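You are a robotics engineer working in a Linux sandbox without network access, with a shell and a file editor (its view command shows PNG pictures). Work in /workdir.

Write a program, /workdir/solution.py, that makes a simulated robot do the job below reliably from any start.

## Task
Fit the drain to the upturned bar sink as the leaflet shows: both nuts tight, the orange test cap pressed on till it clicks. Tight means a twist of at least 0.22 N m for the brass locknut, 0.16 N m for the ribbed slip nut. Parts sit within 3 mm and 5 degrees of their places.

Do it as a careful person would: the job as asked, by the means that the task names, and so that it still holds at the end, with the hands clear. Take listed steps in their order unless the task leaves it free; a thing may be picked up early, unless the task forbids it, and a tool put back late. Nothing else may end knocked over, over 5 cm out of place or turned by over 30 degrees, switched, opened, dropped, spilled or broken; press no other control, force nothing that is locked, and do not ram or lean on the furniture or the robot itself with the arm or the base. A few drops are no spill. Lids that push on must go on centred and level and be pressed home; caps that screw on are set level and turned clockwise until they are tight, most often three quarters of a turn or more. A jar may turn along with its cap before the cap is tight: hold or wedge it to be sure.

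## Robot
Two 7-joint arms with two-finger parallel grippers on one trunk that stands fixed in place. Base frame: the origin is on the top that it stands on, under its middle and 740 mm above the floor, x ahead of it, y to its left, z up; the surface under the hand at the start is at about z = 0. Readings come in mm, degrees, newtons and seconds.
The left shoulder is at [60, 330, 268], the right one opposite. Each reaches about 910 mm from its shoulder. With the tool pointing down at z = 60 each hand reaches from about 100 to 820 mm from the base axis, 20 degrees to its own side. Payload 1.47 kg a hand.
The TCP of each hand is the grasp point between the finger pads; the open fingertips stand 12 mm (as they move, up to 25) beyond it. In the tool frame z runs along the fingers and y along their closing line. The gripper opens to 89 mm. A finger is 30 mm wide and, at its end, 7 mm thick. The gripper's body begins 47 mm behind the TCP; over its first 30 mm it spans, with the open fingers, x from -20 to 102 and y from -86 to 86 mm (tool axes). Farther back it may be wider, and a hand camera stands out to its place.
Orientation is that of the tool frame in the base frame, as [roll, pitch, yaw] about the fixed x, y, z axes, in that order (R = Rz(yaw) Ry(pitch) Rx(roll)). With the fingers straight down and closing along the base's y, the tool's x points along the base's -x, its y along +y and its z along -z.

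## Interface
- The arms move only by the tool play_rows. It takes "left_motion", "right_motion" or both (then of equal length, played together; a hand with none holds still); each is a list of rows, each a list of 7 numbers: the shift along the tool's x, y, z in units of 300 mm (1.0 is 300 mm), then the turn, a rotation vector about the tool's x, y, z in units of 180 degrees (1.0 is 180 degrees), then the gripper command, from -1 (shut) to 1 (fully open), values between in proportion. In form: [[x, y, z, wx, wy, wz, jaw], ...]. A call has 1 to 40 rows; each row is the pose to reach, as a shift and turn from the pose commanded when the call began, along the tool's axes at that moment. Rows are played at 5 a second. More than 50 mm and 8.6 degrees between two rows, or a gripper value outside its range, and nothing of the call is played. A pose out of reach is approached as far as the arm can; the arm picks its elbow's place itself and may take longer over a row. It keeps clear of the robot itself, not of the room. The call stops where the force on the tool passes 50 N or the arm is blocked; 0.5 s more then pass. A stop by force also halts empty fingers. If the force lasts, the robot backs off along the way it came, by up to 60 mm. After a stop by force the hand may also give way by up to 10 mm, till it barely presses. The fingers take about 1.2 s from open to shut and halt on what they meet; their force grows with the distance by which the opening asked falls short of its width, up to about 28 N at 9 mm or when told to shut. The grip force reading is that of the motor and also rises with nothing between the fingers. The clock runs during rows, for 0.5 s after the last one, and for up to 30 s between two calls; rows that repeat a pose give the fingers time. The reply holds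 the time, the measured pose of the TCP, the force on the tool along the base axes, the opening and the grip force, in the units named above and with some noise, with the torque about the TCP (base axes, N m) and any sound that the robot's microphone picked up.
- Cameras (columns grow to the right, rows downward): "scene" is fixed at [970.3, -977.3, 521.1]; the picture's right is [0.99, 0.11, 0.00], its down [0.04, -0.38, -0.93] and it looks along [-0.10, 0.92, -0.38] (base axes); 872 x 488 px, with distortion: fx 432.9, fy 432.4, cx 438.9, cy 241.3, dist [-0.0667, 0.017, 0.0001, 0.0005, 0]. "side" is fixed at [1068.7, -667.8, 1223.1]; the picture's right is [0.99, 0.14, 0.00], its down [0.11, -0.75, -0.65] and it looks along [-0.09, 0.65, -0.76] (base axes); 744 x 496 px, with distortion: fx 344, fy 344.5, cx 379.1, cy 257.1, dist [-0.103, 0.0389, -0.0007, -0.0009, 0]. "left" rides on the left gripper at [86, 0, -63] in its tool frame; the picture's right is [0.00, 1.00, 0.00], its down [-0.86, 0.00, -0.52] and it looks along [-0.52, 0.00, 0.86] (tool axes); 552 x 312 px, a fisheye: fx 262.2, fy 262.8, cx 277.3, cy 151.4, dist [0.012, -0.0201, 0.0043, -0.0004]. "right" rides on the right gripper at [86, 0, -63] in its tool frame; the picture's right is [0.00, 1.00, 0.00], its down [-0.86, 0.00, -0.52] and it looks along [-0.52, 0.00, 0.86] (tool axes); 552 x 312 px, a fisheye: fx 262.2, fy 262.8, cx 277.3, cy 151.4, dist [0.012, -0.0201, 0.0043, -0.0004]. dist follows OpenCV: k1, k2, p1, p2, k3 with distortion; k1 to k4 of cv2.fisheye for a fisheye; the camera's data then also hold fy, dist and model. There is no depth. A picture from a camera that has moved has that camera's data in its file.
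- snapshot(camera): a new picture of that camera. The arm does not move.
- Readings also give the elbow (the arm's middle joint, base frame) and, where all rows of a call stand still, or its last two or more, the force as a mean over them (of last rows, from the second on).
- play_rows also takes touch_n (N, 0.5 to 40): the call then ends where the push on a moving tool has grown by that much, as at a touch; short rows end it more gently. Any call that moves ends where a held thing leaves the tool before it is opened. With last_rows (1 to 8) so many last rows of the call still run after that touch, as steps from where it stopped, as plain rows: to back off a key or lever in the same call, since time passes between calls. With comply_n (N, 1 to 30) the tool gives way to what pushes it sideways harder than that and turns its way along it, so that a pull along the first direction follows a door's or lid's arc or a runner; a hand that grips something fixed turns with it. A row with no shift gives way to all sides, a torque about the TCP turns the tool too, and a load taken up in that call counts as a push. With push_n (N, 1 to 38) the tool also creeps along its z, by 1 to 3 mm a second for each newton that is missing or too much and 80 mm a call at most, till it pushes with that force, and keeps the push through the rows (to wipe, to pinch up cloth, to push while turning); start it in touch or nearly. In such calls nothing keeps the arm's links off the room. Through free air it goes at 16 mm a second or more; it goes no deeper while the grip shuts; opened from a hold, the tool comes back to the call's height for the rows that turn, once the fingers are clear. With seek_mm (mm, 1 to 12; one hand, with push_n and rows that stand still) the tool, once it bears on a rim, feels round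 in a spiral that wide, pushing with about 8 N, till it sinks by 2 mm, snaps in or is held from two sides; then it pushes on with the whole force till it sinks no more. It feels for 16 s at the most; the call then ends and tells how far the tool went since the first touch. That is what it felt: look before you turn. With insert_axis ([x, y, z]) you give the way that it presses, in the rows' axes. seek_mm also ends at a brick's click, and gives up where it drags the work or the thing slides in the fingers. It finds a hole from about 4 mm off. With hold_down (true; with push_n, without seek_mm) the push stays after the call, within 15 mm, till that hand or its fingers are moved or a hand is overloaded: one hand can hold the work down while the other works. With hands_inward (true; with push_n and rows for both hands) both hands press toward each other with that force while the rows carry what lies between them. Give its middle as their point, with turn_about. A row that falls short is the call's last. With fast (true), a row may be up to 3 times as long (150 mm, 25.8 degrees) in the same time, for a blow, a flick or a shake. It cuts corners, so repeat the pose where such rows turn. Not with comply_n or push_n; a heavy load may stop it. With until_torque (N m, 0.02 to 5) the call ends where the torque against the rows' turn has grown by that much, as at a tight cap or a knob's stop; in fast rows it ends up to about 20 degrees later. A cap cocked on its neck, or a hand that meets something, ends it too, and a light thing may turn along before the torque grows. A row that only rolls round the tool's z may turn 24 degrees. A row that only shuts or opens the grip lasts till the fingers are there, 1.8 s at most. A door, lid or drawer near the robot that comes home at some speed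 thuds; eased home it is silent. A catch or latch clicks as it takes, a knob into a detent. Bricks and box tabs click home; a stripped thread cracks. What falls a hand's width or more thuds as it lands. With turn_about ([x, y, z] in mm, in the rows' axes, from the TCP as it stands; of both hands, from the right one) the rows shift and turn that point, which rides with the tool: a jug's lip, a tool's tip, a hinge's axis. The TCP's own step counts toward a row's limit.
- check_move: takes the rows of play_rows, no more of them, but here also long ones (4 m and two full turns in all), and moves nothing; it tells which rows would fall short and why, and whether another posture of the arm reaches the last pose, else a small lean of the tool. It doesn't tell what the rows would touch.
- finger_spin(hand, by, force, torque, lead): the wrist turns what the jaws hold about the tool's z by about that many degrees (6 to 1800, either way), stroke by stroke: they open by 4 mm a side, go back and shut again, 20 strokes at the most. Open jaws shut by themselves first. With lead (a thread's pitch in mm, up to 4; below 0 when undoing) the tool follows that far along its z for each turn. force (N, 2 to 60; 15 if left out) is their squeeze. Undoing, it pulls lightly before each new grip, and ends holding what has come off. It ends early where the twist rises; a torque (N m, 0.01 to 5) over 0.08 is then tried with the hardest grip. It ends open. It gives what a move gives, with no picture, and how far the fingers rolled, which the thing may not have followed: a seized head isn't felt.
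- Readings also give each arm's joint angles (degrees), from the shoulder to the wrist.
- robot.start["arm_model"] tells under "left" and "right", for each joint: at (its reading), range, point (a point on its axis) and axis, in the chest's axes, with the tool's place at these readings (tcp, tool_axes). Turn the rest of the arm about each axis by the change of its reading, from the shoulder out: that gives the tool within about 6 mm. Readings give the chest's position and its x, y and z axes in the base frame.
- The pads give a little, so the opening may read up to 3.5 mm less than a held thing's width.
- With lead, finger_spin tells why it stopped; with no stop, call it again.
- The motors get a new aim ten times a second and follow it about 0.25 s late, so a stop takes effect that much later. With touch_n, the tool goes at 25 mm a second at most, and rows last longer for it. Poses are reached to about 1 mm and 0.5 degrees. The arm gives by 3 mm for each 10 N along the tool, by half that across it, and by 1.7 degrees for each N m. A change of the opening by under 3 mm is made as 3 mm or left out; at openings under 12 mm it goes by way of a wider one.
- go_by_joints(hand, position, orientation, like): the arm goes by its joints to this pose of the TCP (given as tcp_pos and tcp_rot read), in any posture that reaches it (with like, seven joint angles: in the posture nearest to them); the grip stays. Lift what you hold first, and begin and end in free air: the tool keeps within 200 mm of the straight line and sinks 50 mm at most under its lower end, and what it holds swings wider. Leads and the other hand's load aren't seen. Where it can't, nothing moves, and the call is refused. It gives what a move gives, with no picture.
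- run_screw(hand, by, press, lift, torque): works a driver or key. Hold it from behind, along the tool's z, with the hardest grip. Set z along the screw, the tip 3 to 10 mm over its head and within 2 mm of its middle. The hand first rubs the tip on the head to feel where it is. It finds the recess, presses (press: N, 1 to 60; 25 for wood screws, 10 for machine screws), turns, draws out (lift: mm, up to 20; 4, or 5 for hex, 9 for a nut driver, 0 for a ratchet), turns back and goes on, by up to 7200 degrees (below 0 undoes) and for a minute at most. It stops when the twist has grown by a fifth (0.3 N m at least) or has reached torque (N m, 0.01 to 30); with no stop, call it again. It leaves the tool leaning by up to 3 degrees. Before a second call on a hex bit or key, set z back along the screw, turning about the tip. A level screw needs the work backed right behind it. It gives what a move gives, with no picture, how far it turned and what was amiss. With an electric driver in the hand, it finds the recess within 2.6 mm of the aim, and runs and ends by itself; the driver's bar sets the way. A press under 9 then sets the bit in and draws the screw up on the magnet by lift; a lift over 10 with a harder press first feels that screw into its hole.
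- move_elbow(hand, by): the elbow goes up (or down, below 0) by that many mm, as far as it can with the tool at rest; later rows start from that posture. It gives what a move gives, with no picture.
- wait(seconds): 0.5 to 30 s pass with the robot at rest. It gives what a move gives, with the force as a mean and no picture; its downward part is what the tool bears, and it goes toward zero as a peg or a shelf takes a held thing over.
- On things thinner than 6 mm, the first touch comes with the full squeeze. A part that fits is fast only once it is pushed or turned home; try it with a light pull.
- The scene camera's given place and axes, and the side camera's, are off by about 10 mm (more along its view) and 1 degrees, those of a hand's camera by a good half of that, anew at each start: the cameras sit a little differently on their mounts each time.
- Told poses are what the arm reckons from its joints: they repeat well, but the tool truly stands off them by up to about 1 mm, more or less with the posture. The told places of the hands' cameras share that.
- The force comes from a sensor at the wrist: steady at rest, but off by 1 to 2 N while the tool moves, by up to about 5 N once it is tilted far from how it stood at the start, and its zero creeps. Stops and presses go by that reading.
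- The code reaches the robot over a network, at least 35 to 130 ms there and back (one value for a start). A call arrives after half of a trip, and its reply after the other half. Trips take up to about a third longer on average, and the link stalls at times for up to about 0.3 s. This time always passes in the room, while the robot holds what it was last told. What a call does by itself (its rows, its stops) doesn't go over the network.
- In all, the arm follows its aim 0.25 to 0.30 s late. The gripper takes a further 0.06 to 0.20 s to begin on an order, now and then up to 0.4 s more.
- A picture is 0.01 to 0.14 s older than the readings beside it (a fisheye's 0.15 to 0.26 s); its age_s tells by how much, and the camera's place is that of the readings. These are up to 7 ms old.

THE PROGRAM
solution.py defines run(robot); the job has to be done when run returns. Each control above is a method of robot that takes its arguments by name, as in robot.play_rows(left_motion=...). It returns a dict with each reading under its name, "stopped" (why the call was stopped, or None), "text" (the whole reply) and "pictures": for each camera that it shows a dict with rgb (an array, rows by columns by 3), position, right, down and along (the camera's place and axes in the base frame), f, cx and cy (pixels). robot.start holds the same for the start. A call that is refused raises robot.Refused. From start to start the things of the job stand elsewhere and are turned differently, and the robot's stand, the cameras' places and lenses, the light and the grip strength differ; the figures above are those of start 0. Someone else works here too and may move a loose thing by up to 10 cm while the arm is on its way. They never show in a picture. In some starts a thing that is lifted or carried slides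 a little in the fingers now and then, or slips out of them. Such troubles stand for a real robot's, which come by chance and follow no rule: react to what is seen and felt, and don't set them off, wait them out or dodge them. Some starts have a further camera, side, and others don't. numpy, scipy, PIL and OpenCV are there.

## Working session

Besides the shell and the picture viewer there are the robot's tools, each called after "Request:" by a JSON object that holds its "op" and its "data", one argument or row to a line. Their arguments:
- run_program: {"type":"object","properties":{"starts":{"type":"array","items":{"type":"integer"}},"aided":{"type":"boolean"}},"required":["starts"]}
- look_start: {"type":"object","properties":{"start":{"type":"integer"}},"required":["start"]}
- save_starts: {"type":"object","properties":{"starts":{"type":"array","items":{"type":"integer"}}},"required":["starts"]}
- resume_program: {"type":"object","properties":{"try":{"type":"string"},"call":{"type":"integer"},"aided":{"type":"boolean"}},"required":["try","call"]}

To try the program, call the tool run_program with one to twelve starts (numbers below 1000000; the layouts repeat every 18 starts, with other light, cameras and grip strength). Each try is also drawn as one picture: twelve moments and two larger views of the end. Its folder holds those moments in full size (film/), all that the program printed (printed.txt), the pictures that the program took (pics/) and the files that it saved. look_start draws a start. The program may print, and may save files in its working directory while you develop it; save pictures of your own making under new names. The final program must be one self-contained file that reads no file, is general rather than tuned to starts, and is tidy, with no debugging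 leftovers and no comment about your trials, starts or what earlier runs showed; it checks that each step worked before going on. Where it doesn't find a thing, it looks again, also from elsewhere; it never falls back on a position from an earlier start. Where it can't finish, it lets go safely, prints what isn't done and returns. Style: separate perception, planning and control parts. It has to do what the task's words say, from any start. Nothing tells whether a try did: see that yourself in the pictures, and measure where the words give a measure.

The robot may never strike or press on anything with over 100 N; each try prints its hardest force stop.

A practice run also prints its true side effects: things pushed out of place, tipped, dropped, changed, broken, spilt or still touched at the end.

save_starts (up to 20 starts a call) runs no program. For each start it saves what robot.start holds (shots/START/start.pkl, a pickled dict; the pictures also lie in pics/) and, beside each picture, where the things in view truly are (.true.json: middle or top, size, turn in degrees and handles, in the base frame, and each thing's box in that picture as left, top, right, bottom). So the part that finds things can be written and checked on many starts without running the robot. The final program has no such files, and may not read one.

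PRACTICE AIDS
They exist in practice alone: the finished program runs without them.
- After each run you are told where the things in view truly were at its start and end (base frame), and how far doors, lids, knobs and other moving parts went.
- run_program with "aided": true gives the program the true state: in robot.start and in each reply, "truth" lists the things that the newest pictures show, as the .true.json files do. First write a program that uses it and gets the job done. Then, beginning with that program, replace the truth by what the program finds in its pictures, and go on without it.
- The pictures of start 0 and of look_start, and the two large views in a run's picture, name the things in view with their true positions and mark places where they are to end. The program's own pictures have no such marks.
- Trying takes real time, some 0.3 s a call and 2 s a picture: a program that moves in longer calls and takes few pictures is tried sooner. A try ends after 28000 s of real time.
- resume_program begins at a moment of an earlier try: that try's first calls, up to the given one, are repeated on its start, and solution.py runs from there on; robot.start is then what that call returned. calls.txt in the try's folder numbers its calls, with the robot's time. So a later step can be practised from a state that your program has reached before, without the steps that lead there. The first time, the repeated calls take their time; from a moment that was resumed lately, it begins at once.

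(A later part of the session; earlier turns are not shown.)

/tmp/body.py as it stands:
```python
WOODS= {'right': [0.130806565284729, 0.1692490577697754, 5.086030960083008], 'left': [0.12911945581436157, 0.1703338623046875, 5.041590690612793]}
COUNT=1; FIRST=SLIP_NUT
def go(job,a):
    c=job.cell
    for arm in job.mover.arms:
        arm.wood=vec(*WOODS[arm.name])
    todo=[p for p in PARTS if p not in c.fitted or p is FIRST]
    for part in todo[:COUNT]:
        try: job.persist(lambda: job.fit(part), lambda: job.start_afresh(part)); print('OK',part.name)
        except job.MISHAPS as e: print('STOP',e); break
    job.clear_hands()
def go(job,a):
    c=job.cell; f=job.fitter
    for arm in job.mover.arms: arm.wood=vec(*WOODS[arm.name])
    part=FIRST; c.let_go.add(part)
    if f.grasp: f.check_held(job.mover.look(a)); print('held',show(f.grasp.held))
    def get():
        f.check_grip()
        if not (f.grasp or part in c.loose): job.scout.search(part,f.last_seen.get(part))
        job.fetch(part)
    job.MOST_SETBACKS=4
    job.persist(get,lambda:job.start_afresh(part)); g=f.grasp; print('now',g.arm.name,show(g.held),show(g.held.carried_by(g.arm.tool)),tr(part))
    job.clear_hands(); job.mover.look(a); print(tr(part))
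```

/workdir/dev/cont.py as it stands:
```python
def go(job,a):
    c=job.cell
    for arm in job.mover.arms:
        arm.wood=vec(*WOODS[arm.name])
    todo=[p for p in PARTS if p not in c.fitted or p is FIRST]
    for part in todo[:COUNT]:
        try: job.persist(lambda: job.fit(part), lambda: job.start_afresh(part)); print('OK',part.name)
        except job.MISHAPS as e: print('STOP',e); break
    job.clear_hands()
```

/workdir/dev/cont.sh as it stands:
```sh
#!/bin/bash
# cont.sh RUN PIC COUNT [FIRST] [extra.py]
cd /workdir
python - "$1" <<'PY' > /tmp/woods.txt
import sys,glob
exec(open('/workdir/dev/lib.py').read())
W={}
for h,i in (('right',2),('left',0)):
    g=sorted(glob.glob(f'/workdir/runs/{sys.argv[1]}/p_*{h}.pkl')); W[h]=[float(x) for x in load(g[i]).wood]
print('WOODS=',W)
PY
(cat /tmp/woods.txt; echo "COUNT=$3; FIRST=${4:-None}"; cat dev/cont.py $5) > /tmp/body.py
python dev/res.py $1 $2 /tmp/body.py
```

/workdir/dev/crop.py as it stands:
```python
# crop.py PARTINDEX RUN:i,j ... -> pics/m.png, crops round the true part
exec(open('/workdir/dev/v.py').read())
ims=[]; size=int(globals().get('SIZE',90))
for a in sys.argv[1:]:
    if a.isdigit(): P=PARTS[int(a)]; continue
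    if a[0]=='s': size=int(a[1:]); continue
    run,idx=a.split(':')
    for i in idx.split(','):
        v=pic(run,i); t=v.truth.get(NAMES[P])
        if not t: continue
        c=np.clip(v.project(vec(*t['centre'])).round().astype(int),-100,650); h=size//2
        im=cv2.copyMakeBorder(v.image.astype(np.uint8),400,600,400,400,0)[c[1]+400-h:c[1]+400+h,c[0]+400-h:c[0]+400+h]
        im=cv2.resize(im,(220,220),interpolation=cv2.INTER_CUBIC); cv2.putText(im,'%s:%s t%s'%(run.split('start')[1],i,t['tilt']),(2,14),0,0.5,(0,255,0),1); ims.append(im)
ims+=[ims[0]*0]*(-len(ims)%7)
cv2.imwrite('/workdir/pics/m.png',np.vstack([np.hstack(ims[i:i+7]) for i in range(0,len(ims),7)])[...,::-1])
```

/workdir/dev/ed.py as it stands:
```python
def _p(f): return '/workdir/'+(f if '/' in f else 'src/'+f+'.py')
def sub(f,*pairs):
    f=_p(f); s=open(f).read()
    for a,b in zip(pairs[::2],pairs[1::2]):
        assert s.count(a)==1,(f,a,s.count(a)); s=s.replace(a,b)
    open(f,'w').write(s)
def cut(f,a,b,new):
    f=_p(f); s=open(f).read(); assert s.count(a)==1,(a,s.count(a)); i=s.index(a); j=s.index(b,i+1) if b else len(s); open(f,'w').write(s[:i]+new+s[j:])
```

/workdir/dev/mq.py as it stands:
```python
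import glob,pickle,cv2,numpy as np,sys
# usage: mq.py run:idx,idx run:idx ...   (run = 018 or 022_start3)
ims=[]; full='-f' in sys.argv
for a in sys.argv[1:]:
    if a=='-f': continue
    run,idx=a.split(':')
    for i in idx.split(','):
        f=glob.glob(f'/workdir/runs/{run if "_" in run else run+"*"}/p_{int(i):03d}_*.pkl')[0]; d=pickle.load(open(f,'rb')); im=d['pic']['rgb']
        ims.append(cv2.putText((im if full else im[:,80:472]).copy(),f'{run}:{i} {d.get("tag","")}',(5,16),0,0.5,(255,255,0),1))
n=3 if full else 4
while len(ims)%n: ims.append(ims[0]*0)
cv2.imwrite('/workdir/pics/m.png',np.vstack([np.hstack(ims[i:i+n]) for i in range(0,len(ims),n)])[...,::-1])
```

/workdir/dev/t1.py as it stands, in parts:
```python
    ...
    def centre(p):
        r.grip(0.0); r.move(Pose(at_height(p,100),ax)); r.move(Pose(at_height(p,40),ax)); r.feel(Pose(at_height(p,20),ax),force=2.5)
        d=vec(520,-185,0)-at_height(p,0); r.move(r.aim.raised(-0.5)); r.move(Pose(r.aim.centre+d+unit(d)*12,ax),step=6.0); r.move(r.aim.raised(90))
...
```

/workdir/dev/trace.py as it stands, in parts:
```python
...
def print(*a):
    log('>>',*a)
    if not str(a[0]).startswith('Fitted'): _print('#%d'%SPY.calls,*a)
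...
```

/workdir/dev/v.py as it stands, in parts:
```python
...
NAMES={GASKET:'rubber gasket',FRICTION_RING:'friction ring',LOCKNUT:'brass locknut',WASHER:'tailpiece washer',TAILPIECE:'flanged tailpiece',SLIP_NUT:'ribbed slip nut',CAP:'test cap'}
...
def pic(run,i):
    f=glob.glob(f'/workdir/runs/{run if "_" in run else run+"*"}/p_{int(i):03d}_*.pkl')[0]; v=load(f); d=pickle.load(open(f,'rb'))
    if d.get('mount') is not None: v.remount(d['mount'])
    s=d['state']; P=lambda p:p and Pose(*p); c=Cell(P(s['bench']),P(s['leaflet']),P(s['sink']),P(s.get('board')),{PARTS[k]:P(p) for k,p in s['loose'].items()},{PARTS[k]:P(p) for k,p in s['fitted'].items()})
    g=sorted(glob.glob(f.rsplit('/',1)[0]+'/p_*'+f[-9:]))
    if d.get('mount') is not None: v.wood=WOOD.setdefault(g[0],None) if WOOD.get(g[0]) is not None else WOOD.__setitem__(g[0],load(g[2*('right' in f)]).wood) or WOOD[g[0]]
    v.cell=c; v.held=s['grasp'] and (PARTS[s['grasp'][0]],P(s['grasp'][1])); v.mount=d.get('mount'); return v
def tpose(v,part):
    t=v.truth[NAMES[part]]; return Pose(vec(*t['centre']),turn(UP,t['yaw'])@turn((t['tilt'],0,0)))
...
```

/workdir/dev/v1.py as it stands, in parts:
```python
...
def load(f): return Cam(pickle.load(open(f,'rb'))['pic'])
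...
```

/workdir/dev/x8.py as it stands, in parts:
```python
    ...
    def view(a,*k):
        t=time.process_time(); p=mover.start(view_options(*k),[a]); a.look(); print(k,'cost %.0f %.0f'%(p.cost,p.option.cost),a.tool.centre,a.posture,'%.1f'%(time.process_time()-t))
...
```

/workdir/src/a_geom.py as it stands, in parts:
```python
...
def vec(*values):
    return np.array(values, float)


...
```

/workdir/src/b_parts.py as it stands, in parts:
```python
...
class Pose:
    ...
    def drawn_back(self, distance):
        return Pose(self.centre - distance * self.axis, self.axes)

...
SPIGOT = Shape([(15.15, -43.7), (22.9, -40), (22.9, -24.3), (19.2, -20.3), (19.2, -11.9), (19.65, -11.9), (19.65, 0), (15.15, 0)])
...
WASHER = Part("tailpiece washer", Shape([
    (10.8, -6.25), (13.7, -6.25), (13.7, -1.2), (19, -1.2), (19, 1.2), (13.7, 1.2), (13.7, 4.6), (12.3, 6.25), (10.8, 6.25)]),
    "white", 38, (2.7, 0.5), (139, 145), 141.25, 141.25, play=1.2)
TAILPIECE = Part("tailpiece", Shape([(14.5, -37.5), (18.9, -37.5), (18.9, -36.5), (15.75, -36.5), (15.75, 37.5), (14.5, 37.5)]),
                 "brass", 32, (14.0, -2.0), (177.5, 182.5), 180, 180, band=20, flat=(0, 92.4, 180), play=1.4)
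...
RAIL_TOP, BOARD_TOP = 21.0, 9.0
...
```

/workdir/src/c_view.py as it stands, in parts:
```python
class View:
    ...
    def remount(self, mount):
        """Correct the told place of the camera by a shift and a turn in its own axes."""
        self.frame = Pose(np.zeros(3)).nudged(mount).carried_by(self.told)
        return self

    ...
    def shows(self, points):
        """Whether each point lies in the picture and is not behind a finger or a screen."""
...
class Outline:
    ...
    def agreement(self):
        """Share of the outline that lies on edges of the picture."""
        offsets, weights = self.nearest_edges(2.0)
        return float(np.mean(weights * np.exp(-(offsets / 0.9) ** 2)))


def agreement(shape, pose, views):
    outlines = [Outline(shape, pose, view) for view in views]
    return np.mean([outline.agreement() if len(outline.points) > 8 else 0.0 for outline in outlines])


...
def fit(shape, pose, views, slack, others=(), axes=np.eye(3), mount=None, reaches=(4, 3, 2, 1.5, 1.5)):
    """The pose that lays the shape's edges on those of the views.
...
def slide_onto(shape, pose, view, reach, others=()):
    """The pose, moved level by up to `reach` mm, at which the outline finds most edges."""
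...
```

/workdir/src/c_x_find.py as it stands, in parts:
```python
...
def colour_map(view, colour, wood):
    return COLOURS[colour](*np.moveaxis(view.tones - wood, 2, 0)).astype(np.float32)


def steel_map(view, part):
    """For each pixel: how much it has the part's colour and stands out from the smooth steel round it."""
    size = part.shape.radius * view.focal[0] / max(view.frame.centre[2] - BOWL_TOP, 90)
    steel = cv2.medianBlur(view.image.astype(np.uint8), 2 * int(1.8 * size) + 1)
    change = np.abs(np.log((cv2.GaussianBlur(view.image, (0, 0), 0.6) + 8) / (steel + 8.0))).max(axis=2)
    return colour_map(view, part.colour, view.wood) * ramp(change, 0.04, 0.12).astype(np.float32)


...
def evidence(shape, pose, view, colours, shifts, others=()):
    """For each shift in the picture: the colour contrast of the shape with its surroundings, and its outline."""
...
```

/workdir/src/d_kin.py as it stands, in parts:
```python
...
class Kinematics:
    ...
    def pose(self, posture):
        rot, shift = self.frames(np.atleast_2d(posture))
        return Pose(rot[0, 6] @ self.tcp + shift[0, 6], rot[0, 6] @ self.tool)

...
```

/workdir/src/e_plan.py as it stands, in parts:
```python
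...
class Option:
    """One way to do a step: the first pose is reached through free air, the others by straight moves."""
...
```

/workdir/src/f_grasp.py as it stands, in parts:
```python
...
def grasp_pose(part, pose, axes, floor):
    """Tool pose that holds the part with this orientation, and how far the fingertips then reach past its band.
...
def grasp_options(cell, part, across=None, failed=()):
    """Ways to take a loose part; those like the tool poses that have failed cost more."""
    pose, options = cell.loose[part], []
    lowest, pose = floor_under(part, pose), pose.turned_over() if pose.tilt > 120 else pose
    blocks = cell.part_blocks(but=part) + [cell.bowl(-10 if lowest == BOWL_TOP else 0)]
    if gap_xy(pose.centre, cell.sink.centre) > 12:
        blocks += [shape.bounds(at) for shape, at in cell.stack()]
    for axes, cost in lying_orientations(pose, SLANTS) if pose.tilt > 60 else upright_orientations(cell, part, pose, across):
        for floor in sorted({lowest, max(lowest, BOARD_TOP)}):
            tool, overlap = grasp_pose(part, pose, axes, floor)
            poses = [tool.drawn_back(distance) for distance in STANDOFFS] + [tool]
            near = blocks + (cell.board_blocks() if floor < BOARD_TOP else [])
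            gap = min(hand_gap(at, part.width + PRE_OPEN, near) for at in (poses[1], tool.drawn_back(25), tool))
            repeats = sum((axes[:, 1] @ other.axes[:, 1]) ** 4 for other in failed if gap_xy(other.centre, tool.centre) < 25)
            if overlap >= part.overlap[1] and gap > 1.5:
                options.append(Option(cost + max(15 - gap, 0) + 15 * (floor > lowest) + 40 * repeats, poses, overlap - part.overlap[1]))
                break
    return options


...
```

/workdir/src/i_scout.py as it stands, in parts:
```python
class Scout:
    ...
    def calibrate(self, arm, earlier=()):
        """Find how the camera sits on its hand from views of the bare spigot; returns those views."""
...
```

View /workdir/pics/m.png

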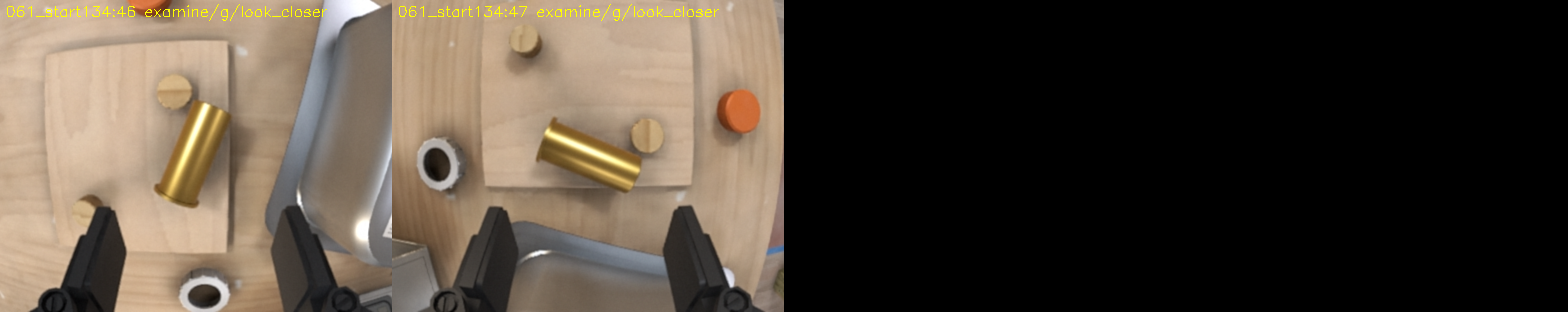

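```bash
cd /workdir; python - <<'E'
exec(open('/workdir/dev/ed.py').read())
sub('f_grasp','''    """Ways to take a loose part; those like the tool poses that have failed cost more."""
''','''    """Ways to take a loose part; those like the tool poses that have failed cost more.

    Where something is in the fingers' way, the tube is taken nearer to its flange.
    """
    shifts = (0, 15, 30) if part is TAILPIECE and cell.loose[part].tilt > 60 else (0,)
''','''        for floor in sorted({lowest, max(lowest, BOARD_TOP)}):
            tool, overlap = grasp_pose(part, pose, axes, floor)
''','''        for shift, floor in itertools.product(shifts, sorted({lowest, max(lowest, BOARD_TOP)})):
            tool, overlap = grasp_pose(part, pose.drawn_back(shift), axes, floor)
''','''                options.append(Option(cost + max(15 - gap, 0) + 15 * (floor > lowest) + 40 * repeats, poses, overlap - part.overlap[1]))
''','''                drawbacks = max(15 - gap, 0) + 15 * (floor > lowest) + 1.2 * shift + 40 * repeats
                options.append(Option(cost + drawbacks, poses, overlap - part.overlap[1]))
''')
E
dev/cont.sh 061_start134 47 1; grep "^#4[12][0-9] \|^#6[01][0-9] " runs/061_start141/log.txt | cut -c1-200;  grep "^#[23][0-9] " runs/061_start132/log.txt | cut -c1-200
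```

```text
call 409
#413 p42 625s sight_again slip nut [492.8 489.1   9.9] t1.9 y-0 s=1.56| err [-0.2 -1.9  0.9] t0 y-45.0 
#413 p42 625s look_closer [492.7 489.6   9.1] t0.0 y-0 
#413 p42 625s nearby_grasp opt c11 [492.5 493.3  26.7] t168.0 y-87 
#418 p42 634s feel False left [492.8 493.6  26.6] F[-0.2  0.3  0. ] w64.8 short 0.4 
#421 p42 639s >> Setback: the fingers did not close on the slip nut.
#427 p42 649s start left c13/11 q[-146  -27  123  109   17   66  -43] [496.4 488.8  26.7] t168.0 y-12 
#429 p43 650s sight_again slip nut [497.1 533.   18.1] t0.0 y1 s=0.05| err [-90.9  72.    9.1] t0 y-42.0 
#429 p43 650s note_loose  cap[368 393  14]1  nut[592 461  20]14 
#429 p43 650s >> Setback: the slip nut is no longer where it was.
#602 p50 884s feel True left [481.    9.5 227.1] F[-0.5  0.1  0.7] w49.2 short 47.0 
#605 p50 888s feel True left [477.    7.8 227. ] F[-0.5  0.3  0.6] w49.2 short 46.9 
#608 p50 892s feel True left [477.9  14.1 227. ] F[-0.7  0.3  1.1] w49.2 short 46.9 
#611 p50 895s feel True left [475.6   8.  226.9] F[-0.6  0.2  0.8] w49.2 short 46.8 
#614 p50 899s feel True left [476.1  14.1 227. ] F[-1.   0.3  0.7] w49.2 short 46.9 
#615 p50 900s lower False 
#618 p51 902s sight_held slip nut from [-1.3 -0.  16.1] ax-11.1 to [-1.2 -0.1 16. ] t168.9 y-87 s=1.56 ax-11.0 | err [-1.4  0.4  0.5] t1 
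#618 p51 902s >> Setback: the slip nut did not go on.
#25 p4 31s start right c1/0 q[ 60  18 -21  93   7  70  17] [478.5  44.4 239.6] t180.0 y20 
#32 p5 39s start right c2/0 q[ 52  12 -16 102  16  64 -81] [469.8  32.  240. ] t168.0 y110 
#34 p6 40s calibrate ([ 2.2 -1.1  2.7  0.6  0.6 -0.2], [477.3  42.7 140. ] t0.0 y-5) 
#34 p6 40s >> Setback: the spigot was not found.
#35 p6 43s start right c3/0 q[ 81 -17 -42  86  13  87 -50] [400.  -39.5 541.7] t149.0 y90 
```

Request:
{"op": "resume_program", "data": {
  "try": "061_start134",
  "call": 409,
  "aided": true
}}

```text
start 134: the program ran to its end; ended at 695 s after 46 calls; force stops 0; side effects: none; picture: runs/062_start134/film.png
truly, at the start (base frame, mm): upturned bar sink middle [498.0, 78.0, 70.0], turned -107.0 degrees; rubber gasket middle [569.0, -175.0, 23.0], turned 87.0 degrees; friction ring middle [485.0, -240.0, 22.0], turned 87.0 degrees; tailpiece washer middle [496.0, 395.0, 15.0], turned -85.0 degrees; flanged tailpiece middle [350.0, 403.0, 17.0], turned 85.0 degrees; brass locknut middle [410.0, -166.0, 27.0], turned 87.0 degrees; ribbed slip nut middle [349.0, 296.0, 9.0], turned -27.0 degrees; test cap middle [632.0, 343.0, 10.0], turned -113.0 degrees; leaflet middle [215.0, -10.0, 133.0], turned 90.0 degrees; pipe board middle [490.0, 360.0, 15.0], turned 90.0 degrees; ring board middle [487.0, -205.0, 11.0], turned 87.0 degrees
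truly, at the end (base frame, mm): upturned bar sink middle [498.0, 78.0, 70.0], turned -107.0 degrees; rubber gasket middle [498.0, 78.0, 102.0], turned -174.0 degrees; friction ring middle [498.0, 79.0, 105.0], turned -180.0 degrees; tailpiece washer middle [498.0, 79.0, 141.0], turned -131.0 degrees; flanged tailpiece middle [498.0, 79.0, 180.0], turned -118.0 degrees; brass locknut middle [498.0, 78.0, 111.0], turned 157.0 degrees; ribbed slip nut middle [349.0, 296.0, 9.0], turned -27.0 degrees; test cap middle [632.0, 343.0, 10.0], turned -113.0 degrees; pipe board middle [490.0, 360.0, 15.0], turned 90.0 degrees
#42 OK tailpiece
```

```bash
cd /workdir; sed -n '/^#429/,/^#720/p' runs/061_start141/log.txt | grep -v "nearby\|look_closer\|park" | cut -c1-170 | awk '!/feel/ || (n++%6==0)' | head -48; python dev/mq.py 061_start132:3,4,5,6
```

```text
#429 p43 650s sight_again slip nut [497.1 533.   18.1] t0.0 y1 s=0.05| err [-90.9  72.    9.1] t0 y-42.0 
#429 p43 650s note_loose  cap[368 393  14]1  nut[592 461  20]14 
#429 p43 650s >> Setback: the slip nut is no longer where it was.
#431 p43 656s start left c12/11 q[-130  -32  125  109    0   52  -89] [592.1 452.9  37.4] t154.5 y-87 
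#433 p44 658s sight_again slip nut [588.1 458.9   9.1] t0.0 y0 s=1.36| err [ 0.1 -2.1  0.1] t0 y-42.0 
#436 p45 662s sight_again slip nut [588.2 460.    9.1] t0.0 y0 s=1.43| err [ 0.2 -1.   0.1] t0 y-42.0 
#441 p45 671s feel False left [587.9 454.9  27.3] F[-0.3  0.   0.3] w65.2 short 0.7 
#446 p46 677s sight_held slip nut from [-0.8 -0.  18.8] ax-12.1 to [-0.9  0.2 18.7] t167.2 y-87 s=1.63 ax-12.7 | err [ 1.6  0.8 -1. ] t0 
#452 p46 688s start left c3/0 q[-135  -20  166   78   11   94   31] [476.7  11.8 181. ] t167.2 y0 
#454 p47 690s sight_held slip nut from [-0.9  0.2 18.7] ax-12.7 to [-0.9  0.3 18.7] t167.0 y-87 s=1.51 ax-12.8 | err [ 0.8  0.7 -0.6] t1 
#454 p47 690s sight_stack [472.   11.3 140. ] t0.0 y12 s=0.56| err [-0.  -1.7  0. ] t0 y-81.0 
#460 p47 700s lower False 
#463 p48 702s sight_held slip nut from [-0.9  0.3 18.7] ax-12.8 to [-1.4  0.1 16.3] t168.4 y-87 s=1.55 ax-11.4 | err [-2.2  0.3  1. ] t1 
#482 p48 729s feel True left [476.8  10.5 227.4] F[-0.3  0.1  0.8] w49.2 short 47.0 
#489 p48 737s lower False 
#492 p49 740s sight_held slip nut from [-1.4  0.1 16.3] ax-11.4 to [-1.3  0.1 16.4] t168.7 y-87 s=1.57 ax-11.2 | err [-2.2  0.   1. ] t1 
#508 p49 763s feel True left [478.4  12.4 227.3] F[-0.6  0.   0.7] w49.2 short 47.0 
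#526 p49 786s feel True left [479.4  11.7 227.1] F[-0.3  0.2  0.5] w49.2 short 46.8 
#544 p49 810s feel True left [477.9  12.4 227.1] F[-0.4 -0.2  0.7] w49.2 short 46.8 
#551 p49 819s lower False 
#554 p50 821s sight_held slip nut from [-1.3  0.1 16.4] ax-11.2 to [-1.3 -0.  16.1] t168.8 y-87 s=1.53 ax-11.1 | err [-1.2  0.1  1.4] t1 
#570 p50 844s feel True left [478.5   8.6 226.9] F[-0.8  0.5  0.9] w49.2 short 46.8 
#587 p50 864s swing 2 [-99. -28. 121.  91.  28.  86.  18.] -> [-110.  -22.  137.   92.   20.   83.   24.] gap [15.2 32.8]
#590 p50 869s feel True left [472.2  10.6 227.1] F[-0.8  0.3  0.6] w49.2 short 47.0 
#608 p50 892s feel True left [477.9  14.1 227. ] F[-0.7  0.3  1.1] w49.2 short 46.9 
#615 p50 900s lower False 
#618 p51 902s sight_held slip nut from [-1.3 -0.  16.1] ax-11.1 to [-1.2 -0.1 16. ] t168.9 y-87 s=1.56 ax-11.0 | err [-1.4  0.4  0.5] t1 
#618 p51 902s >> Setback: the slip nut did not go on.
#622 p51 908s start left c3/0 q[-165  -34  141   93   26   73   16] [592.3 462.9  24.6] t168.9 y48 
#634 p51 928s start right c6/4 q[ 57   7 -11  76 -20  86  61] [488.3   6.9 463.1] t156.0 y-15 
#640 p52 937s start right c3/0 q[ 53   6 -23  77  23  85 -59] [472.   28.2 463.1] t156.0 y90 
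#642 p53 938s find_sink ([471.   11.5 140. ] t0.0 y9, 0.79) 
#645 p53 943s start right c2/0 q[45 17 -9 89  3 75 36] [504.   11.5 273.8] t180.0 y0 
#647 p54 944s sight_stack [471.4  11.  140. ] t0.0 y9 s=0.49| err [-0.6 -2.   0. ] t0 y-81.0 
#648 p54 947s start left c8/6 q[-158  -21  137   88   19   66  -24] [652.  461.3 298.3] t168.0 y0 
#651 p55 950s find_board ([463.1 330.1  -0. ] t0.0 y93, 0.67) 
#651 p55 950s note_loose  cap[368 393  14]1  nut[593 460  13]2 
#652 p55 955s start left c13/11 q[-151  -19  130  117   31   48  -66] [590.6 461.8  30.2] t169.9 y-27 
#655 p56 958s sight_again slip nut [591.1 460.9   9.1] t0.0 y-0 s=1.53| err [ 1.1 -1.1  0.1] t0 y93.0 
#661 p57 965s sight_again slip nut [590.9 460.8   9.1] t0.0 y-0 s=1.42| err [ 0.9 -1.2  0.1] t0 y93.0 
#671 p58 980s sight_held slip nut from [-0.2 -0.  18.2] ax11.8 to [-0.3  0.2 18.7] t168.3 y-28 s=1.54 ax11.6 | err [ 0.5  0.4 -0.1] t0 
#678 p58 993s start left c3/0 q[-136  -24  164   72   12   95 -151] [474.9  10.9 180.4] t168.3 y180 
#680 p59 994s sight_held slip nut from [-0.3  0.2 18.7] ax11.6 to [-0.3  0.3 18.8] t168.5 y-28 s=1.51 ax11.4 | err [ 1.   0.2 -0.6] t0 
#680 p59 994s sight_stack [471.2  10.8 140. ] t0.0 y9 s=0.40| err [-0.8 -2.2  0. ] t0 y-81.0 
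#686 p59 1011s lower True 
#690 p60 1015s sight_stack [472.7  10.7 140. ] t0.0 y9 s=0.43| err [ 0.7 -2.3  0. ] t0 y-81.0 
#690 p60 1015s sight_on_stack slip nut [472.7  10.7 149.1] t0.4 y-153 s=1.40| err [-1.3 -0.3  0.1] t0 y-60.0 
#698 p60 1030s start right c17/12 q[ 47  39 -50  68  55 113  47] [464.3   7.6 160.5] t142.0 y-160 
```

View /workdir/pics/m.png

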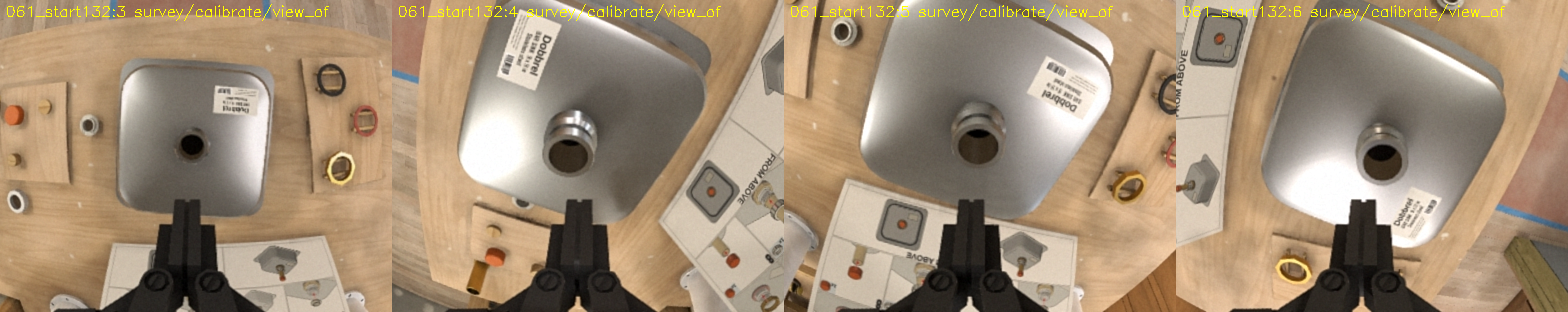

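```bash
cd /workdir; cat > /tmp/c.py <<'E'
exec(open('/workdir/dev/v.py').read())
for run in ['061_start%d'%i for i in (132,133,135,138,141)]:
    fs=sorted(glob.glob(f'/workdir/runs/{run}/p_*right.pkl'))
    tags=[pickle.load(open(f,'rb'))['tag'] for f in fs[:14]]
    k=0
    while k<len(tags)-3:
        if 'calibrate' in tags[k]:
            first=k-2
            vs=[load(f) for f in fs[max(first,0):k+4]]; v=pic(run,k+1)
            m,s=calibrate(vs,v.cell.sink); print(run,k,m.round(1),'%.2f'%agreement(SPIGOT,s,vs[-4:]),['%.2f'%agreement(SPIGOT,s,[x]) for x in vs[-4:]]); k+=4
        else: k+=1
E
python /tmp/c.py; grep -n "def calibrate" -A32 src/c_*.py | cut -d- -f3-
```

```text
061_start132 2 [ 2.2 -1.1  2.7  0.6  0.6 -0.2] 0.29 ['0.28', '0.33', '0.26', '0.29']
061_start132 8 [  4.   -6.1 -17.7  -0.    0.2  -0.4] 0.61 ['0.46', '0.73', '0.63', '0.65']
061_start133 2 [-3.4  4.7  2.  -0.5 -0.3 -0.2] 0.62 ['0.54', '0.69', '0.60', '0.64']
061_start135 2 [-2.  -0.6 14.5 -0.2  0.6 -0.1] 0.60 ['0.50', '0.67', '0.58', '0.63']
061_start138 2 [ 0.2 -1.   2.4 -0.4 -0.2  0.4] 0.63 ['0.58', '0.70', '0.60', '0.66']
061_start141 2 [ -2.3   3.1 -10.4  -0.3   0.5  -0.1] 0.63 ['0.62', '0.66', '0.61', '0.64']
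src/c_workplace.py:82:def calibrate(views, sink):
    """The correction of a hand camera's mount, and the sink's place, from views of the bare spigot."""
    alone = [fit(SPIGOT, slide_onto(SPIGOT, sink, view, 22), [view], (5, 5, 3, 0.01, 0.01, 0.01)) for view in views]
    pixels = [view.project(pose.centre) for view, pose in zip(views, alone)]

    def misses(values):
        centre = at_height(values[6:], SPIGOT_TOP)
        seen = [view.remount(values[:6]).project(centre) - pixel for view, pixel in zip(views, pixels)]
        return np.concatenate([*seen, 0.3 * values[:6] / MOUNT_SLACK])

    values = least_squares(misses, np.concatenate([np.zeros(6), sink.centre[:2]]), loss="soft_l1").x
    misses(values)
    mount, sink = values[:6], Pose(at_height(values[6:], SPIGOT_TOP), sink.axes)
    for _ in range(3):
        sink = fit(SPIGOT, sink, views, (5, 5, 0.01, 0.01, 0.01, 0.01), mount=mount)
    return mount, sink
```

```bash
cd /workdir; grep -n "def remount" -A10 src/c_view.py; grep -n MOUNT_SLACK src/*.py; python - <<'E'
exec(open('/workdir/dev/ed.py').read())
sub('c_workplace','''def calibrate(views, sink):
    """The correction of a hand camera's mount, and the sink's place, from views of the bare spigot."""
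    alone = [fit(SPIGOT, slide_onto(SPIGOT, sink, view, 22), [view], (5, 5, 3, 0.01, 0.01, 0.01)) for view in views]
''','''def calibrate(views, sink):
    """The correction of a hand camera's mount, and the sink's place, from views of the bare spigot; the views take it over."""
    def borne_out(mount, pose):
        return agreement(SPIGOT, pose, [view.remount(mount) for view in views])

    best = max((calibrate_from(vec(0, 0, depth, 0, 0, 0), views, sink) for depth in (0, -14, 14)), key=lambda found: borne_out(*found))
    borne_out(*best)
    return best


def calibrate_from(mount, views, sink):
    views = [view.remount(mount) for view in views]
    alone = [fit(SPIGOT, slide_onto(SPIGOT, sink, view, 22), [view], (5, 5, 3, 0.01, 0.01, 0.01)) for view in views]
''','''    values = least_squares(misses, np.concatenate([np.zeros(6), sink.centre[:2]]), loss="soft_l1").x
''','''    values = least_squares(misses, np.concatenate([mount, sink.centre[:2]]), loss="soft_l1").x
''')
E
time python /tmp/c.py
```

```text
19:    def remount(self, mount):
20-        """Correct the told place of the camera by a shift and a turn in its own axes."""
21-        self.frame = Pose(np.zeros(3)).nudged(mount).carried_by(self.told)
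22-        return self
23-
24-    def project(self, points):
25-        local = self.frame.local(points)
26-        off = np.hypot(local[..., 0], local[..., 1]) + 1e-9
27-        angle = np.minimum(np.arctan2(off, local[..., 2]), 1.5)
28-        return local[..., :2] * (angle * np.polyval(self.dist, angle ** 2) / off)[..., None] * self.focal + self.middle
29-
src/c_view.py:146:MOUNT_SLACK = vec(5, 5, 8, 0.5, 0.5, 0.5)
src/c_view.py:155:    slack = np.array([*slack, *(() if mount is None else MOUNT_SLACK)], float)
src/c_workplace.py:90:        return np.concatenate([*seen, 0.3 * values[:6] / MOUNT_SLACK])
061_start132 2 [  4.3  -5.7 -17.7   0.    0.2  -0.2] 0.62 ['0.52', '0.73', '0.61', '0.64']
061_start132 8 [  4.   -6.1 -17.7  -0.    0.2  -0.4] 0.61 ['0.46', '0.73', '0.63', '0.65']
061_start133 2 [-3.4  4.7  2.  -0.5 -0.3 -0.2] 0.62 ['0.54', '0.69', '0.60', '0.64']
061_start135 2 [-2.  -0.6 14.5 -0.2  0.6 -0.1] 0.60 ['0.50', '0.67', '0.58', '0.63']
061_start138 2 [ 0.2 -1.   2.4 -0.4 -0.2  0.4] 0.63 ['0.58', '0.70', '0.60', '0.66']
061_start141 2 [ -2.3   3.1 -10.4  -0.3   0.5  -0.1] 0.63 ['0.62', '0.66', '0.61', '0.64']
real	0m16.159s
user	0m16.483s
sys	0m0.336s
```

```bash
cd /workdir; cat src/c_x_find.py; for r in 0:59 1:73 2:108 6:53; do s=${r%:*}; p=${r#*:}; echo == $r; grep -A14 "DROPPED tailpiece washer" runs/053_start$s/log.txt | grep -v "park\|find_board\|start " | cut -c1-190 | head -7; done
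```

```text
COLOURS = {
    "black": lambda red, yellow, light: ramp(light, -0.35, -0.75) * ramp(np.maximum(red, yellow), 0.18, 0.06),
    "red": lambda red, yellow, light: ramp(red - yellow, 0.08, 0.22) * ramp(yellow, 0.22, 0.08) * ramp(red, 0.05, 0.15),
    "orange": lambda red, yellow, light: ramp(red, 0.15, 0.28) * ramp(yellow, -0.06, 0.06) * ramp(red - 0.6 * yellow, -0.02, 0.08),
    "brass": lambda red, yellow, light: ramp(yellow - red, 0.08, 0.2) * ramp(yellow, 0.02, 0.1),
    "white": lambda red, yellow, light: ramp(red + yellow, -0.07, -0.18) * ramp(light, -1.1, -0.6)}


@dataclass
class Sighting:
    pose: Pose
    score: float  # colour contrast plus agreement of the edges, each 0 to 1


def colour_map(view, colour, wood):
    return COLOURS[colour](*np.moveaxis(view.tones - wood, 2, 0)).astype(np.float32)


def steel_map(view, part):
    """For each pixel: how much it has the part's colour and stands out from the smooth steel round it."""
    size = part.shape.radius * view.focal[0] / max(view.frame.centre[2] - BOWL_TOP, 90)
    steel = cv2.medianBlur(view.image.astype(np.uint8), 2 * int(1.8 * size) + 1)
    change = np.abs(np.log((cv2.GaussianBlur(view.image, (0, 0), 0.6) + 8) / (steel + 8.0))).max(axis=2)
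    return colour_map(view, part.colour, view.wood) * ramp(change, 0.04, 0.12).astype(np.float32)


def local_wood(view, bench_mask):
    """For each pixel, the tones of the bare wood around it."""
    change = view.tones - view.wood
    weight = bench_mask * np.exp(-np.sum((change / vec(0.12, 0.1, 0.6)) ** 2, axis=2, dtype=np.float32))
    total = cv2.blur(np.dstack([change * weight[..., None], weight]).astype(np.float32), (71, 71))
    return view.wood + total[..., :3] / (total[..., 3:] + 0.03)


def evidence(shape, pose, view, colours, shifts, others=()):
    """For each shift in the picture: the colour contrast of the shape with its surroundings, and its outline."""
    outline = Outline(shape, pose, view, others)
    surface = pose.place(shape.surface(pose.local(view.frame.centre)))
    seen = unobstructed(surface, view, others)
    if np.sum(seen) < max(6, 0.3 * len(seen)) or np.sum(outline.outer) < 10:
        return np.zeros(len(shifts)), None
    margin = 1.5 + 1.5 * view.focal[0] / np.linalg.norm(pose.centre - view.frame.centre)
    beyond = (outline.pixels + margin * outline.normals)[outline.outer]
    inside, outside = (sample(colours, pixels[:, None] + shifts).mean(axis=0) for pixels in (view.project(surface[seen]), beyond))
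    return inside - outside, outline


def judge(shape, pose, view, colours, others=()):
    contrast, outline = evidence(shape, pose, view, colours, np.zeros((1, 2)), others)
    return Sighting(pose, contrast[0] + outline.agreement() if outline else 0.0)


def best_move(shape, pose, view, colours, moves, others=()):
    """The best of the poses that the moves lead to."""
    shifts = view.project(pose.centre + moves) - view.project(pose.centre)
    contrast, outline = evidence(shape, pose, view, colours, shifts, others)
    scores = contrast + outline.support(shifts) if outline else contrast
    return Sighting(Pose(pose.centre + moves[np.argmax(scores)], pose.axes), scores.max())


def disc(radius, step):
    grid = step * np.arange(-int(radius / step), int(radius / step) + 1)
    return np.array([(x, y, 0) for x in grid for y in grid if np.hypot(x, y) <= radius])


def resting_axes(part, any_way):
    """Ways in which a part may lie; with `any_way`, also those that only a fall would leave it in."""
    tilts = [(0, 1)] + ([(92, 24)] if part is TAILPIECE else [] if part in RINGS else [(20, 6)])
    if any_way and part is not TAILPIECE:
        tilts += [(20, 6), (45, 10)] if part in RINGS else [(45, 10)] if part is WASHER else [(180, 1), (90, 12)]
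    spins = (0, 15, 30) if part.shape.flats else (0,)
    return [turn(heading(360 * i / count), tilt) @ turn(UP, spin) for tilt, count in tilts for i in range(count) for spin in spins]


def colour_spots(part, view, colours, level, count=4):
    """Pixels at the middles of the patches that have the part's colour and about its size."""
    size = part.shape.radius * view.focal[0] / (view.frame.centre[2] - level)
    blurred = cv2.GaussianBlur(colours, (0, 0), 0.7 * size)
    rows, columns = np.nonzero((blurred == ndimage.maximum_filter(blurred, int(2 * size) + 1)) & (blurred > 0.04))
    return np.column_stack([columns, rows])[np.argsort(-blurred[rows, columns])[:count]].astype(float)


def sight_at(part, view, colours, pixel, levels, any_way=False):
    """The part's likeliest pose near a pixel, resting on one of the levels."""
    shape, found = part.shape, []
    for level, axes in itertools.product(levels, resting_axes(part, any_way)):
        centre = view.ground(pixel, level - shape.lowest(Pose(np.zeros(3), axes)))
        step = max(np.linalg.norm(centre - view.frame.centre) / view.focal[0], 1.5)
        edge_on = abs(unit(centre - view.frame.centre) @ axes[:, 2]) < 0.4  # it would then match any straight line
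        if not edge_on or axes[2, 2] > 0.99 or part is TAILPIECE:
            found.append(best_move(shape, Pose(centre, axes), view, colours, disc(shape.radius + 4, step)))
    found = sorted(found, key=lambda sighting: -sighting.score)[:4]
    tilt = 2 if part in RINGS and not any_way else 8
    poses = [sighting.pose for sighting in found] + ([found[0].pose.reversed()] if 60 < found[0].pose.tilt < 120 else [])
    fitted = [fit(shape, pose, [view], (6, 6, 3, tilt, tilt, 10), reaches=(3, 2, 2, 1.5)) for pose in poses]
    return max((judge(shape, pose, view, colours) for pose in fitted), key=lambda sighting: sighting.score)


def sight_loose(part, view, cell, any_way=False):
    """Sightings of a part that lies on the bench."""
    ground = view.ground(view.coarse_pixels(), 10.0)
    local = cell.bench.local(ground)
    bare = np.all((local[..., :2] < 0) & (local[..., :2] > -vec(BENCH_DEPTH, BENCH_WIDTH)), axis=-1)
    for block in cell.screens():
        bare &= ~block.hides(ground, view.frame.centre)
    bare = view.full_size(bare) & view.open_pixels
    colours = colour_map(view, part.colour, local_wood(view, bare)) * bare
    levels = ((RAIL_TOP, 4.0) if any_way else (RAIL_TOP,)) if part in RINGS else (4.0,)
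    return [sight_at(part, view, colours, pixel, levels, any_way) for pixel in colour_spots(part, view, colours, 0.0)]


def sight_on_sink(part, view, cell):
    """Sightings of a part that has fallen on the top of the bowl or on the rim round it."""
    colours, found = steel_map(view, part) * view.open_pixels, []
    for level, half in ((BOWL_TOP, BOWL_HALF), (2.0, RIM_HALF + 10)):
        ground = view.ground(view.coarse_pixels(), level + 5)
        inside = np.all(np.abs(cell.sink.local(ground)[..., :2]) < half, axis=-1)
        inside &= ~(SPIGOT.bounds(cell.sink) if level == BOWL_TOP else cell.bowl(-8)).hides(ground, view.frame.centre)
        spots = colour_spots(part, view, colours * view.full_size(inside), level)
        found += [sight_at(part, view, colours, pixel, (level,), any_way=True) for pixel in spots]
    return [sighting for sighting in found if gap_xy(sighting.pose.centre, cell.sink.centre) > 12]
== 0:59
#428 p59 605s DROPPED tailpiece washer [541.4  88.2 210.3] [540  81 106] t0 wall-56
#428 p59 605s >> Setback: the tailpiece washer is not in the hand.
#433 p60 611s sight_stack [491.8  37.5 140. ] t0.0 y16 s=0.37| err [-0.2  0.5 -0. ] t0 y-74.0 
#433 p60 611s sight_on_stack tailpiece washer [492.1  37.4 130. ] t0.5 y16 s=0.87| err [-47.9 -43.6  24. ] t0 y-32.0 
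#439 p61 619s note_loose  cap[347 389  14]1 iece[471 312  40]1  nut[630 439  13]5 sket[ 562 -138    2]0 ring[ 567 -101    5]4 knut[ 457 -172   15]0 
#439 p61 619s sight_on_sink ([538.9  81.6 105.9] t1.3 y0 s=0.89, [525.8 142.1 114.1] t57.1 y7 s=0.79, [595.2 -27.  113.8] t61.4 y13 s=0.61) 
#439 p61 619s note_loose  cap[347 389  14]1 iece[471 312  40]1  nut[630 439  13]5 sket[ 562 -138    2]0 ring[ 567 -101    5]4 knut[ 457 -172   15]0 
== 1:73
#433 p73 645s DROPPED tailpiece washer [597.9 169.5 156.6] [574 134   8] t0 wall4
#433 p73 645s >> Setback: the tailpiece washer is not in the hand.
#436 p74 648s note_loose  cap[543 312  21]8  nut[607 440  13]4 iece[320 358  21]94 sket[ 618 -258   16]0 
#436 p74 648s sight_on_sink ([578.1 146.1  16.3] t47.1 y-10 s=0.89, [583.2 129.1  16.1] t46.1 y6 s=0.75, [370.1  18.7 110.1] t15.8 y2 s=0.74) 
#436 p74 648s note_loose  cap[543 312  21]8  nut[607 440  13]4 iece[320 358  21]94 sket[ 618 -258   16]0 
#439 p75 656s note_loose  cap[543 312  21]8  nut[607 440  13]4 iece[320 358  21]94 sket[ 618 -258   16]0 
#439 p75 656s sight_on_sink ([575.8 136.4  15.1] t54.3 y-10 s=0.84, [511.   79.8 106.2] t3.9 y0 s=0.57, [440.2 -67.6 111.4] t14.3 y-1 s=0.50) 
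== 2:108
#655 p108 1072s DROPPED tailpiece washer [442.2 252.7 179.6] [373 339   6] t0 wall76
#655 p108 1072s >> Setback: the tailpiece washer is not in the hand.
#659 p109 1076s note_loose iece[351 436  41]2  cap[632 409  14]3  nut[554 542  13]4 ring[574 -40   3]3 knut[473 -81   6]0 
#659 p109 1076s sight_on_sink ([443.1 270.2 114.6] t44.3 y8 s=0.63, [599.5 127.5 110.7] t20.2 y-1 s=0.55, [458.9 270.1  16.1] t47.7 y-4 s=0.55) 
#659 p109 1076s note_loose iece[351 436  41]2  cap[632 409  14]3  nut[554 542  13]4 ring[574 -40   3]3 knut[473 -81   6]0 
#663 p110 1088s note_loose iece[351 436  41]2  cap[632 409  14]3  nut[554 542  13]4 ring[574 -40   3]3 knut[473 -81   6]0 
#663 p110 1088s sight_on_sink ([444.8 239.8 114.3] t47.0 y1 s=0.71, [382.1 225.1  16. ] t51.4 y18 s=0.64, [458.4 270.4  16.3] t46.7 y0 s=0.63) 
== 6:53
#413 p53 585s DROPPED tailpiece washer [499.7  57.1 220.6] [497  59 199] t2 wall-97
#413 p53 585s >> Setback: the tailpiece washer is not in the hand.
#418 p54 591s sight_stack [478.5  41.7 140. ] t0.0 y86 s=0.32| err [-0.5 -0.3 -0. ] t0 y86.0 
#418 p54 591s sight_on_stack tailpiece washer [478.8  41.8 129.9] t0.6 y86 s=0.91| err [-18.2 -17.2 -69.1] t2 y-15.0 
#424 p55 600s note_loose  cap[527 398  14]2  nut[351 410  13]4 iece[557 468  42]2 sket[ 537 -170   10]0 ring[ 559 -264   15]0 knut[ 369 -133    5]0 
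#424 p55 600s sight_on_sink ([560.  123.7 114.2] t48.0 y-12 s=0.66, [359.  151.6  16.1] t52.8 y11 s=0.65, [409.4 -53.8 110.6] t21.5 y2 s=0.63) 
#424 p55 600s note_loose  cap[527 398  14]2  nut[351 410  13]4 iece[557 468  42]2 sket[ 537 -170   10]0 ring[ 559 -264   15]0 knut[ 369 -133    5]0 
```

```bash
cd /workdir; cat > /tmp/w.py <<'E'
exec(open('/workdir/dev/v.py').read())
import sys
for run,a,b in (('053_start0',60,75),('053_start1',74,86),('053_start2',109,122)):
    for i in range(a,b):
        v=pic(run,i)
        if NAMES[WASHER] not in v.truth or v.cell.sink is None: continue
        p=tpose(v,WASHER)
        if not v.shows(p.centre[None])[0]: continue
        out=[]
        for col in (steel_map(v,WASHER),colour_map(v,'white',v.wood)):
            q=fit(WASHER.shape,p,[v],(3,3,1,3,3,5)); c,o=evidence(WASHER.shape,q,v,col,np.zeros((1,2))); out.append('%.2f+%.2f'%(c[0],o.agreement() if o else 0))
        print(run,i,p.centre,'t%.0f'%p.tilt,'d%.0f'%np.linalg.norm(p.centre-v.frame.centre),out)
E
python /tmp/w.py; python dev/crop.py 3 053_start0:61,62,64,66 053_start1:74,75 053_start2:109,110 s70
```

```text
053_start0 60 [540.  81. 106.] t0 d239 ['0.39+0.57', '0.24+0.57']
053_start0 61 [540.  81. 106.] t0 d307 ['0.32+0.56', '0.28+0.56']
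053_start0 62 [540.  81. 106.] t0 d328 ['0.40+0.50', '0.33+0.50']
053_start0 63 [540.  81. 106.] t0 d383 ['0.28+0.56', '0.14+0.56']
053_start0 64 [540.  81. 106.] t0 d329 ['0.43+0.53', '0.39+0.53']
053_start0 65 [540.  81. 106.] t0 d391 ['0.32+0.51', '0.28+0.51']
053_start0 66 [540.  81. 106.] t0 d404 ['-0.10+0.48', '0.22+0.48']
053_start0 67 [540.  81. 106.] t0 d402 ['0.02+0.56', '0.06+0.56']
053_start0 70 [540.  81. 106.] t0 d329 ['0.21+0.39', '0.12+0.39']
053_start0 71 [540.  81. 106.] t0 d336 ['0.07+0.44', '0.18+0.44']
053_start0 72 [540.  81. 106.] t0 d403 ['-0.03+0.57', '0.03+0.57']
053_start0 73 [540.  81. 106.] t0 d405 ['-0.01+0.48', '0.24+0.48']
053_start1 74 [574. 134.   8.] t0 d400 ['0.42+0.47', '0.41+0.47']
053_start1 75 [574. 134.   8.] t0 d408 ['0.32+0.48', '0.30+0.48']
053_start1 76 [574. 134.   8.] t0 d420 ['0.44+0.54', '0.47+0.54']
053_start1 77 [574. 134.   8.] t0 d402 ['0.33+0.48', '0.33+0.48']
053_start1 79 [574. 134.   8.] t0 d501 ['0.26+0.45', '0.26+0.45']
053_start1 80 [574. 134.   8.] t0 d449 ['0.21+0.29', '0.21+0.29']
053_start1 81 [574. 134.   8.] t0 d525 ['0.52+0.49', '0.51+0.49']
053_start1 83 [574. 134.   8.] t0 d542 ['-0.13+0.01', '0.00+0.01']
053_start1 84 [574. 134.   8.] t0 d583 ['0.18+0.11', '0.14+0.11']
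053_start1 85 [574. 134.   8.] t0 d400 ['0.50+0.49', '0.50+0.49']
```

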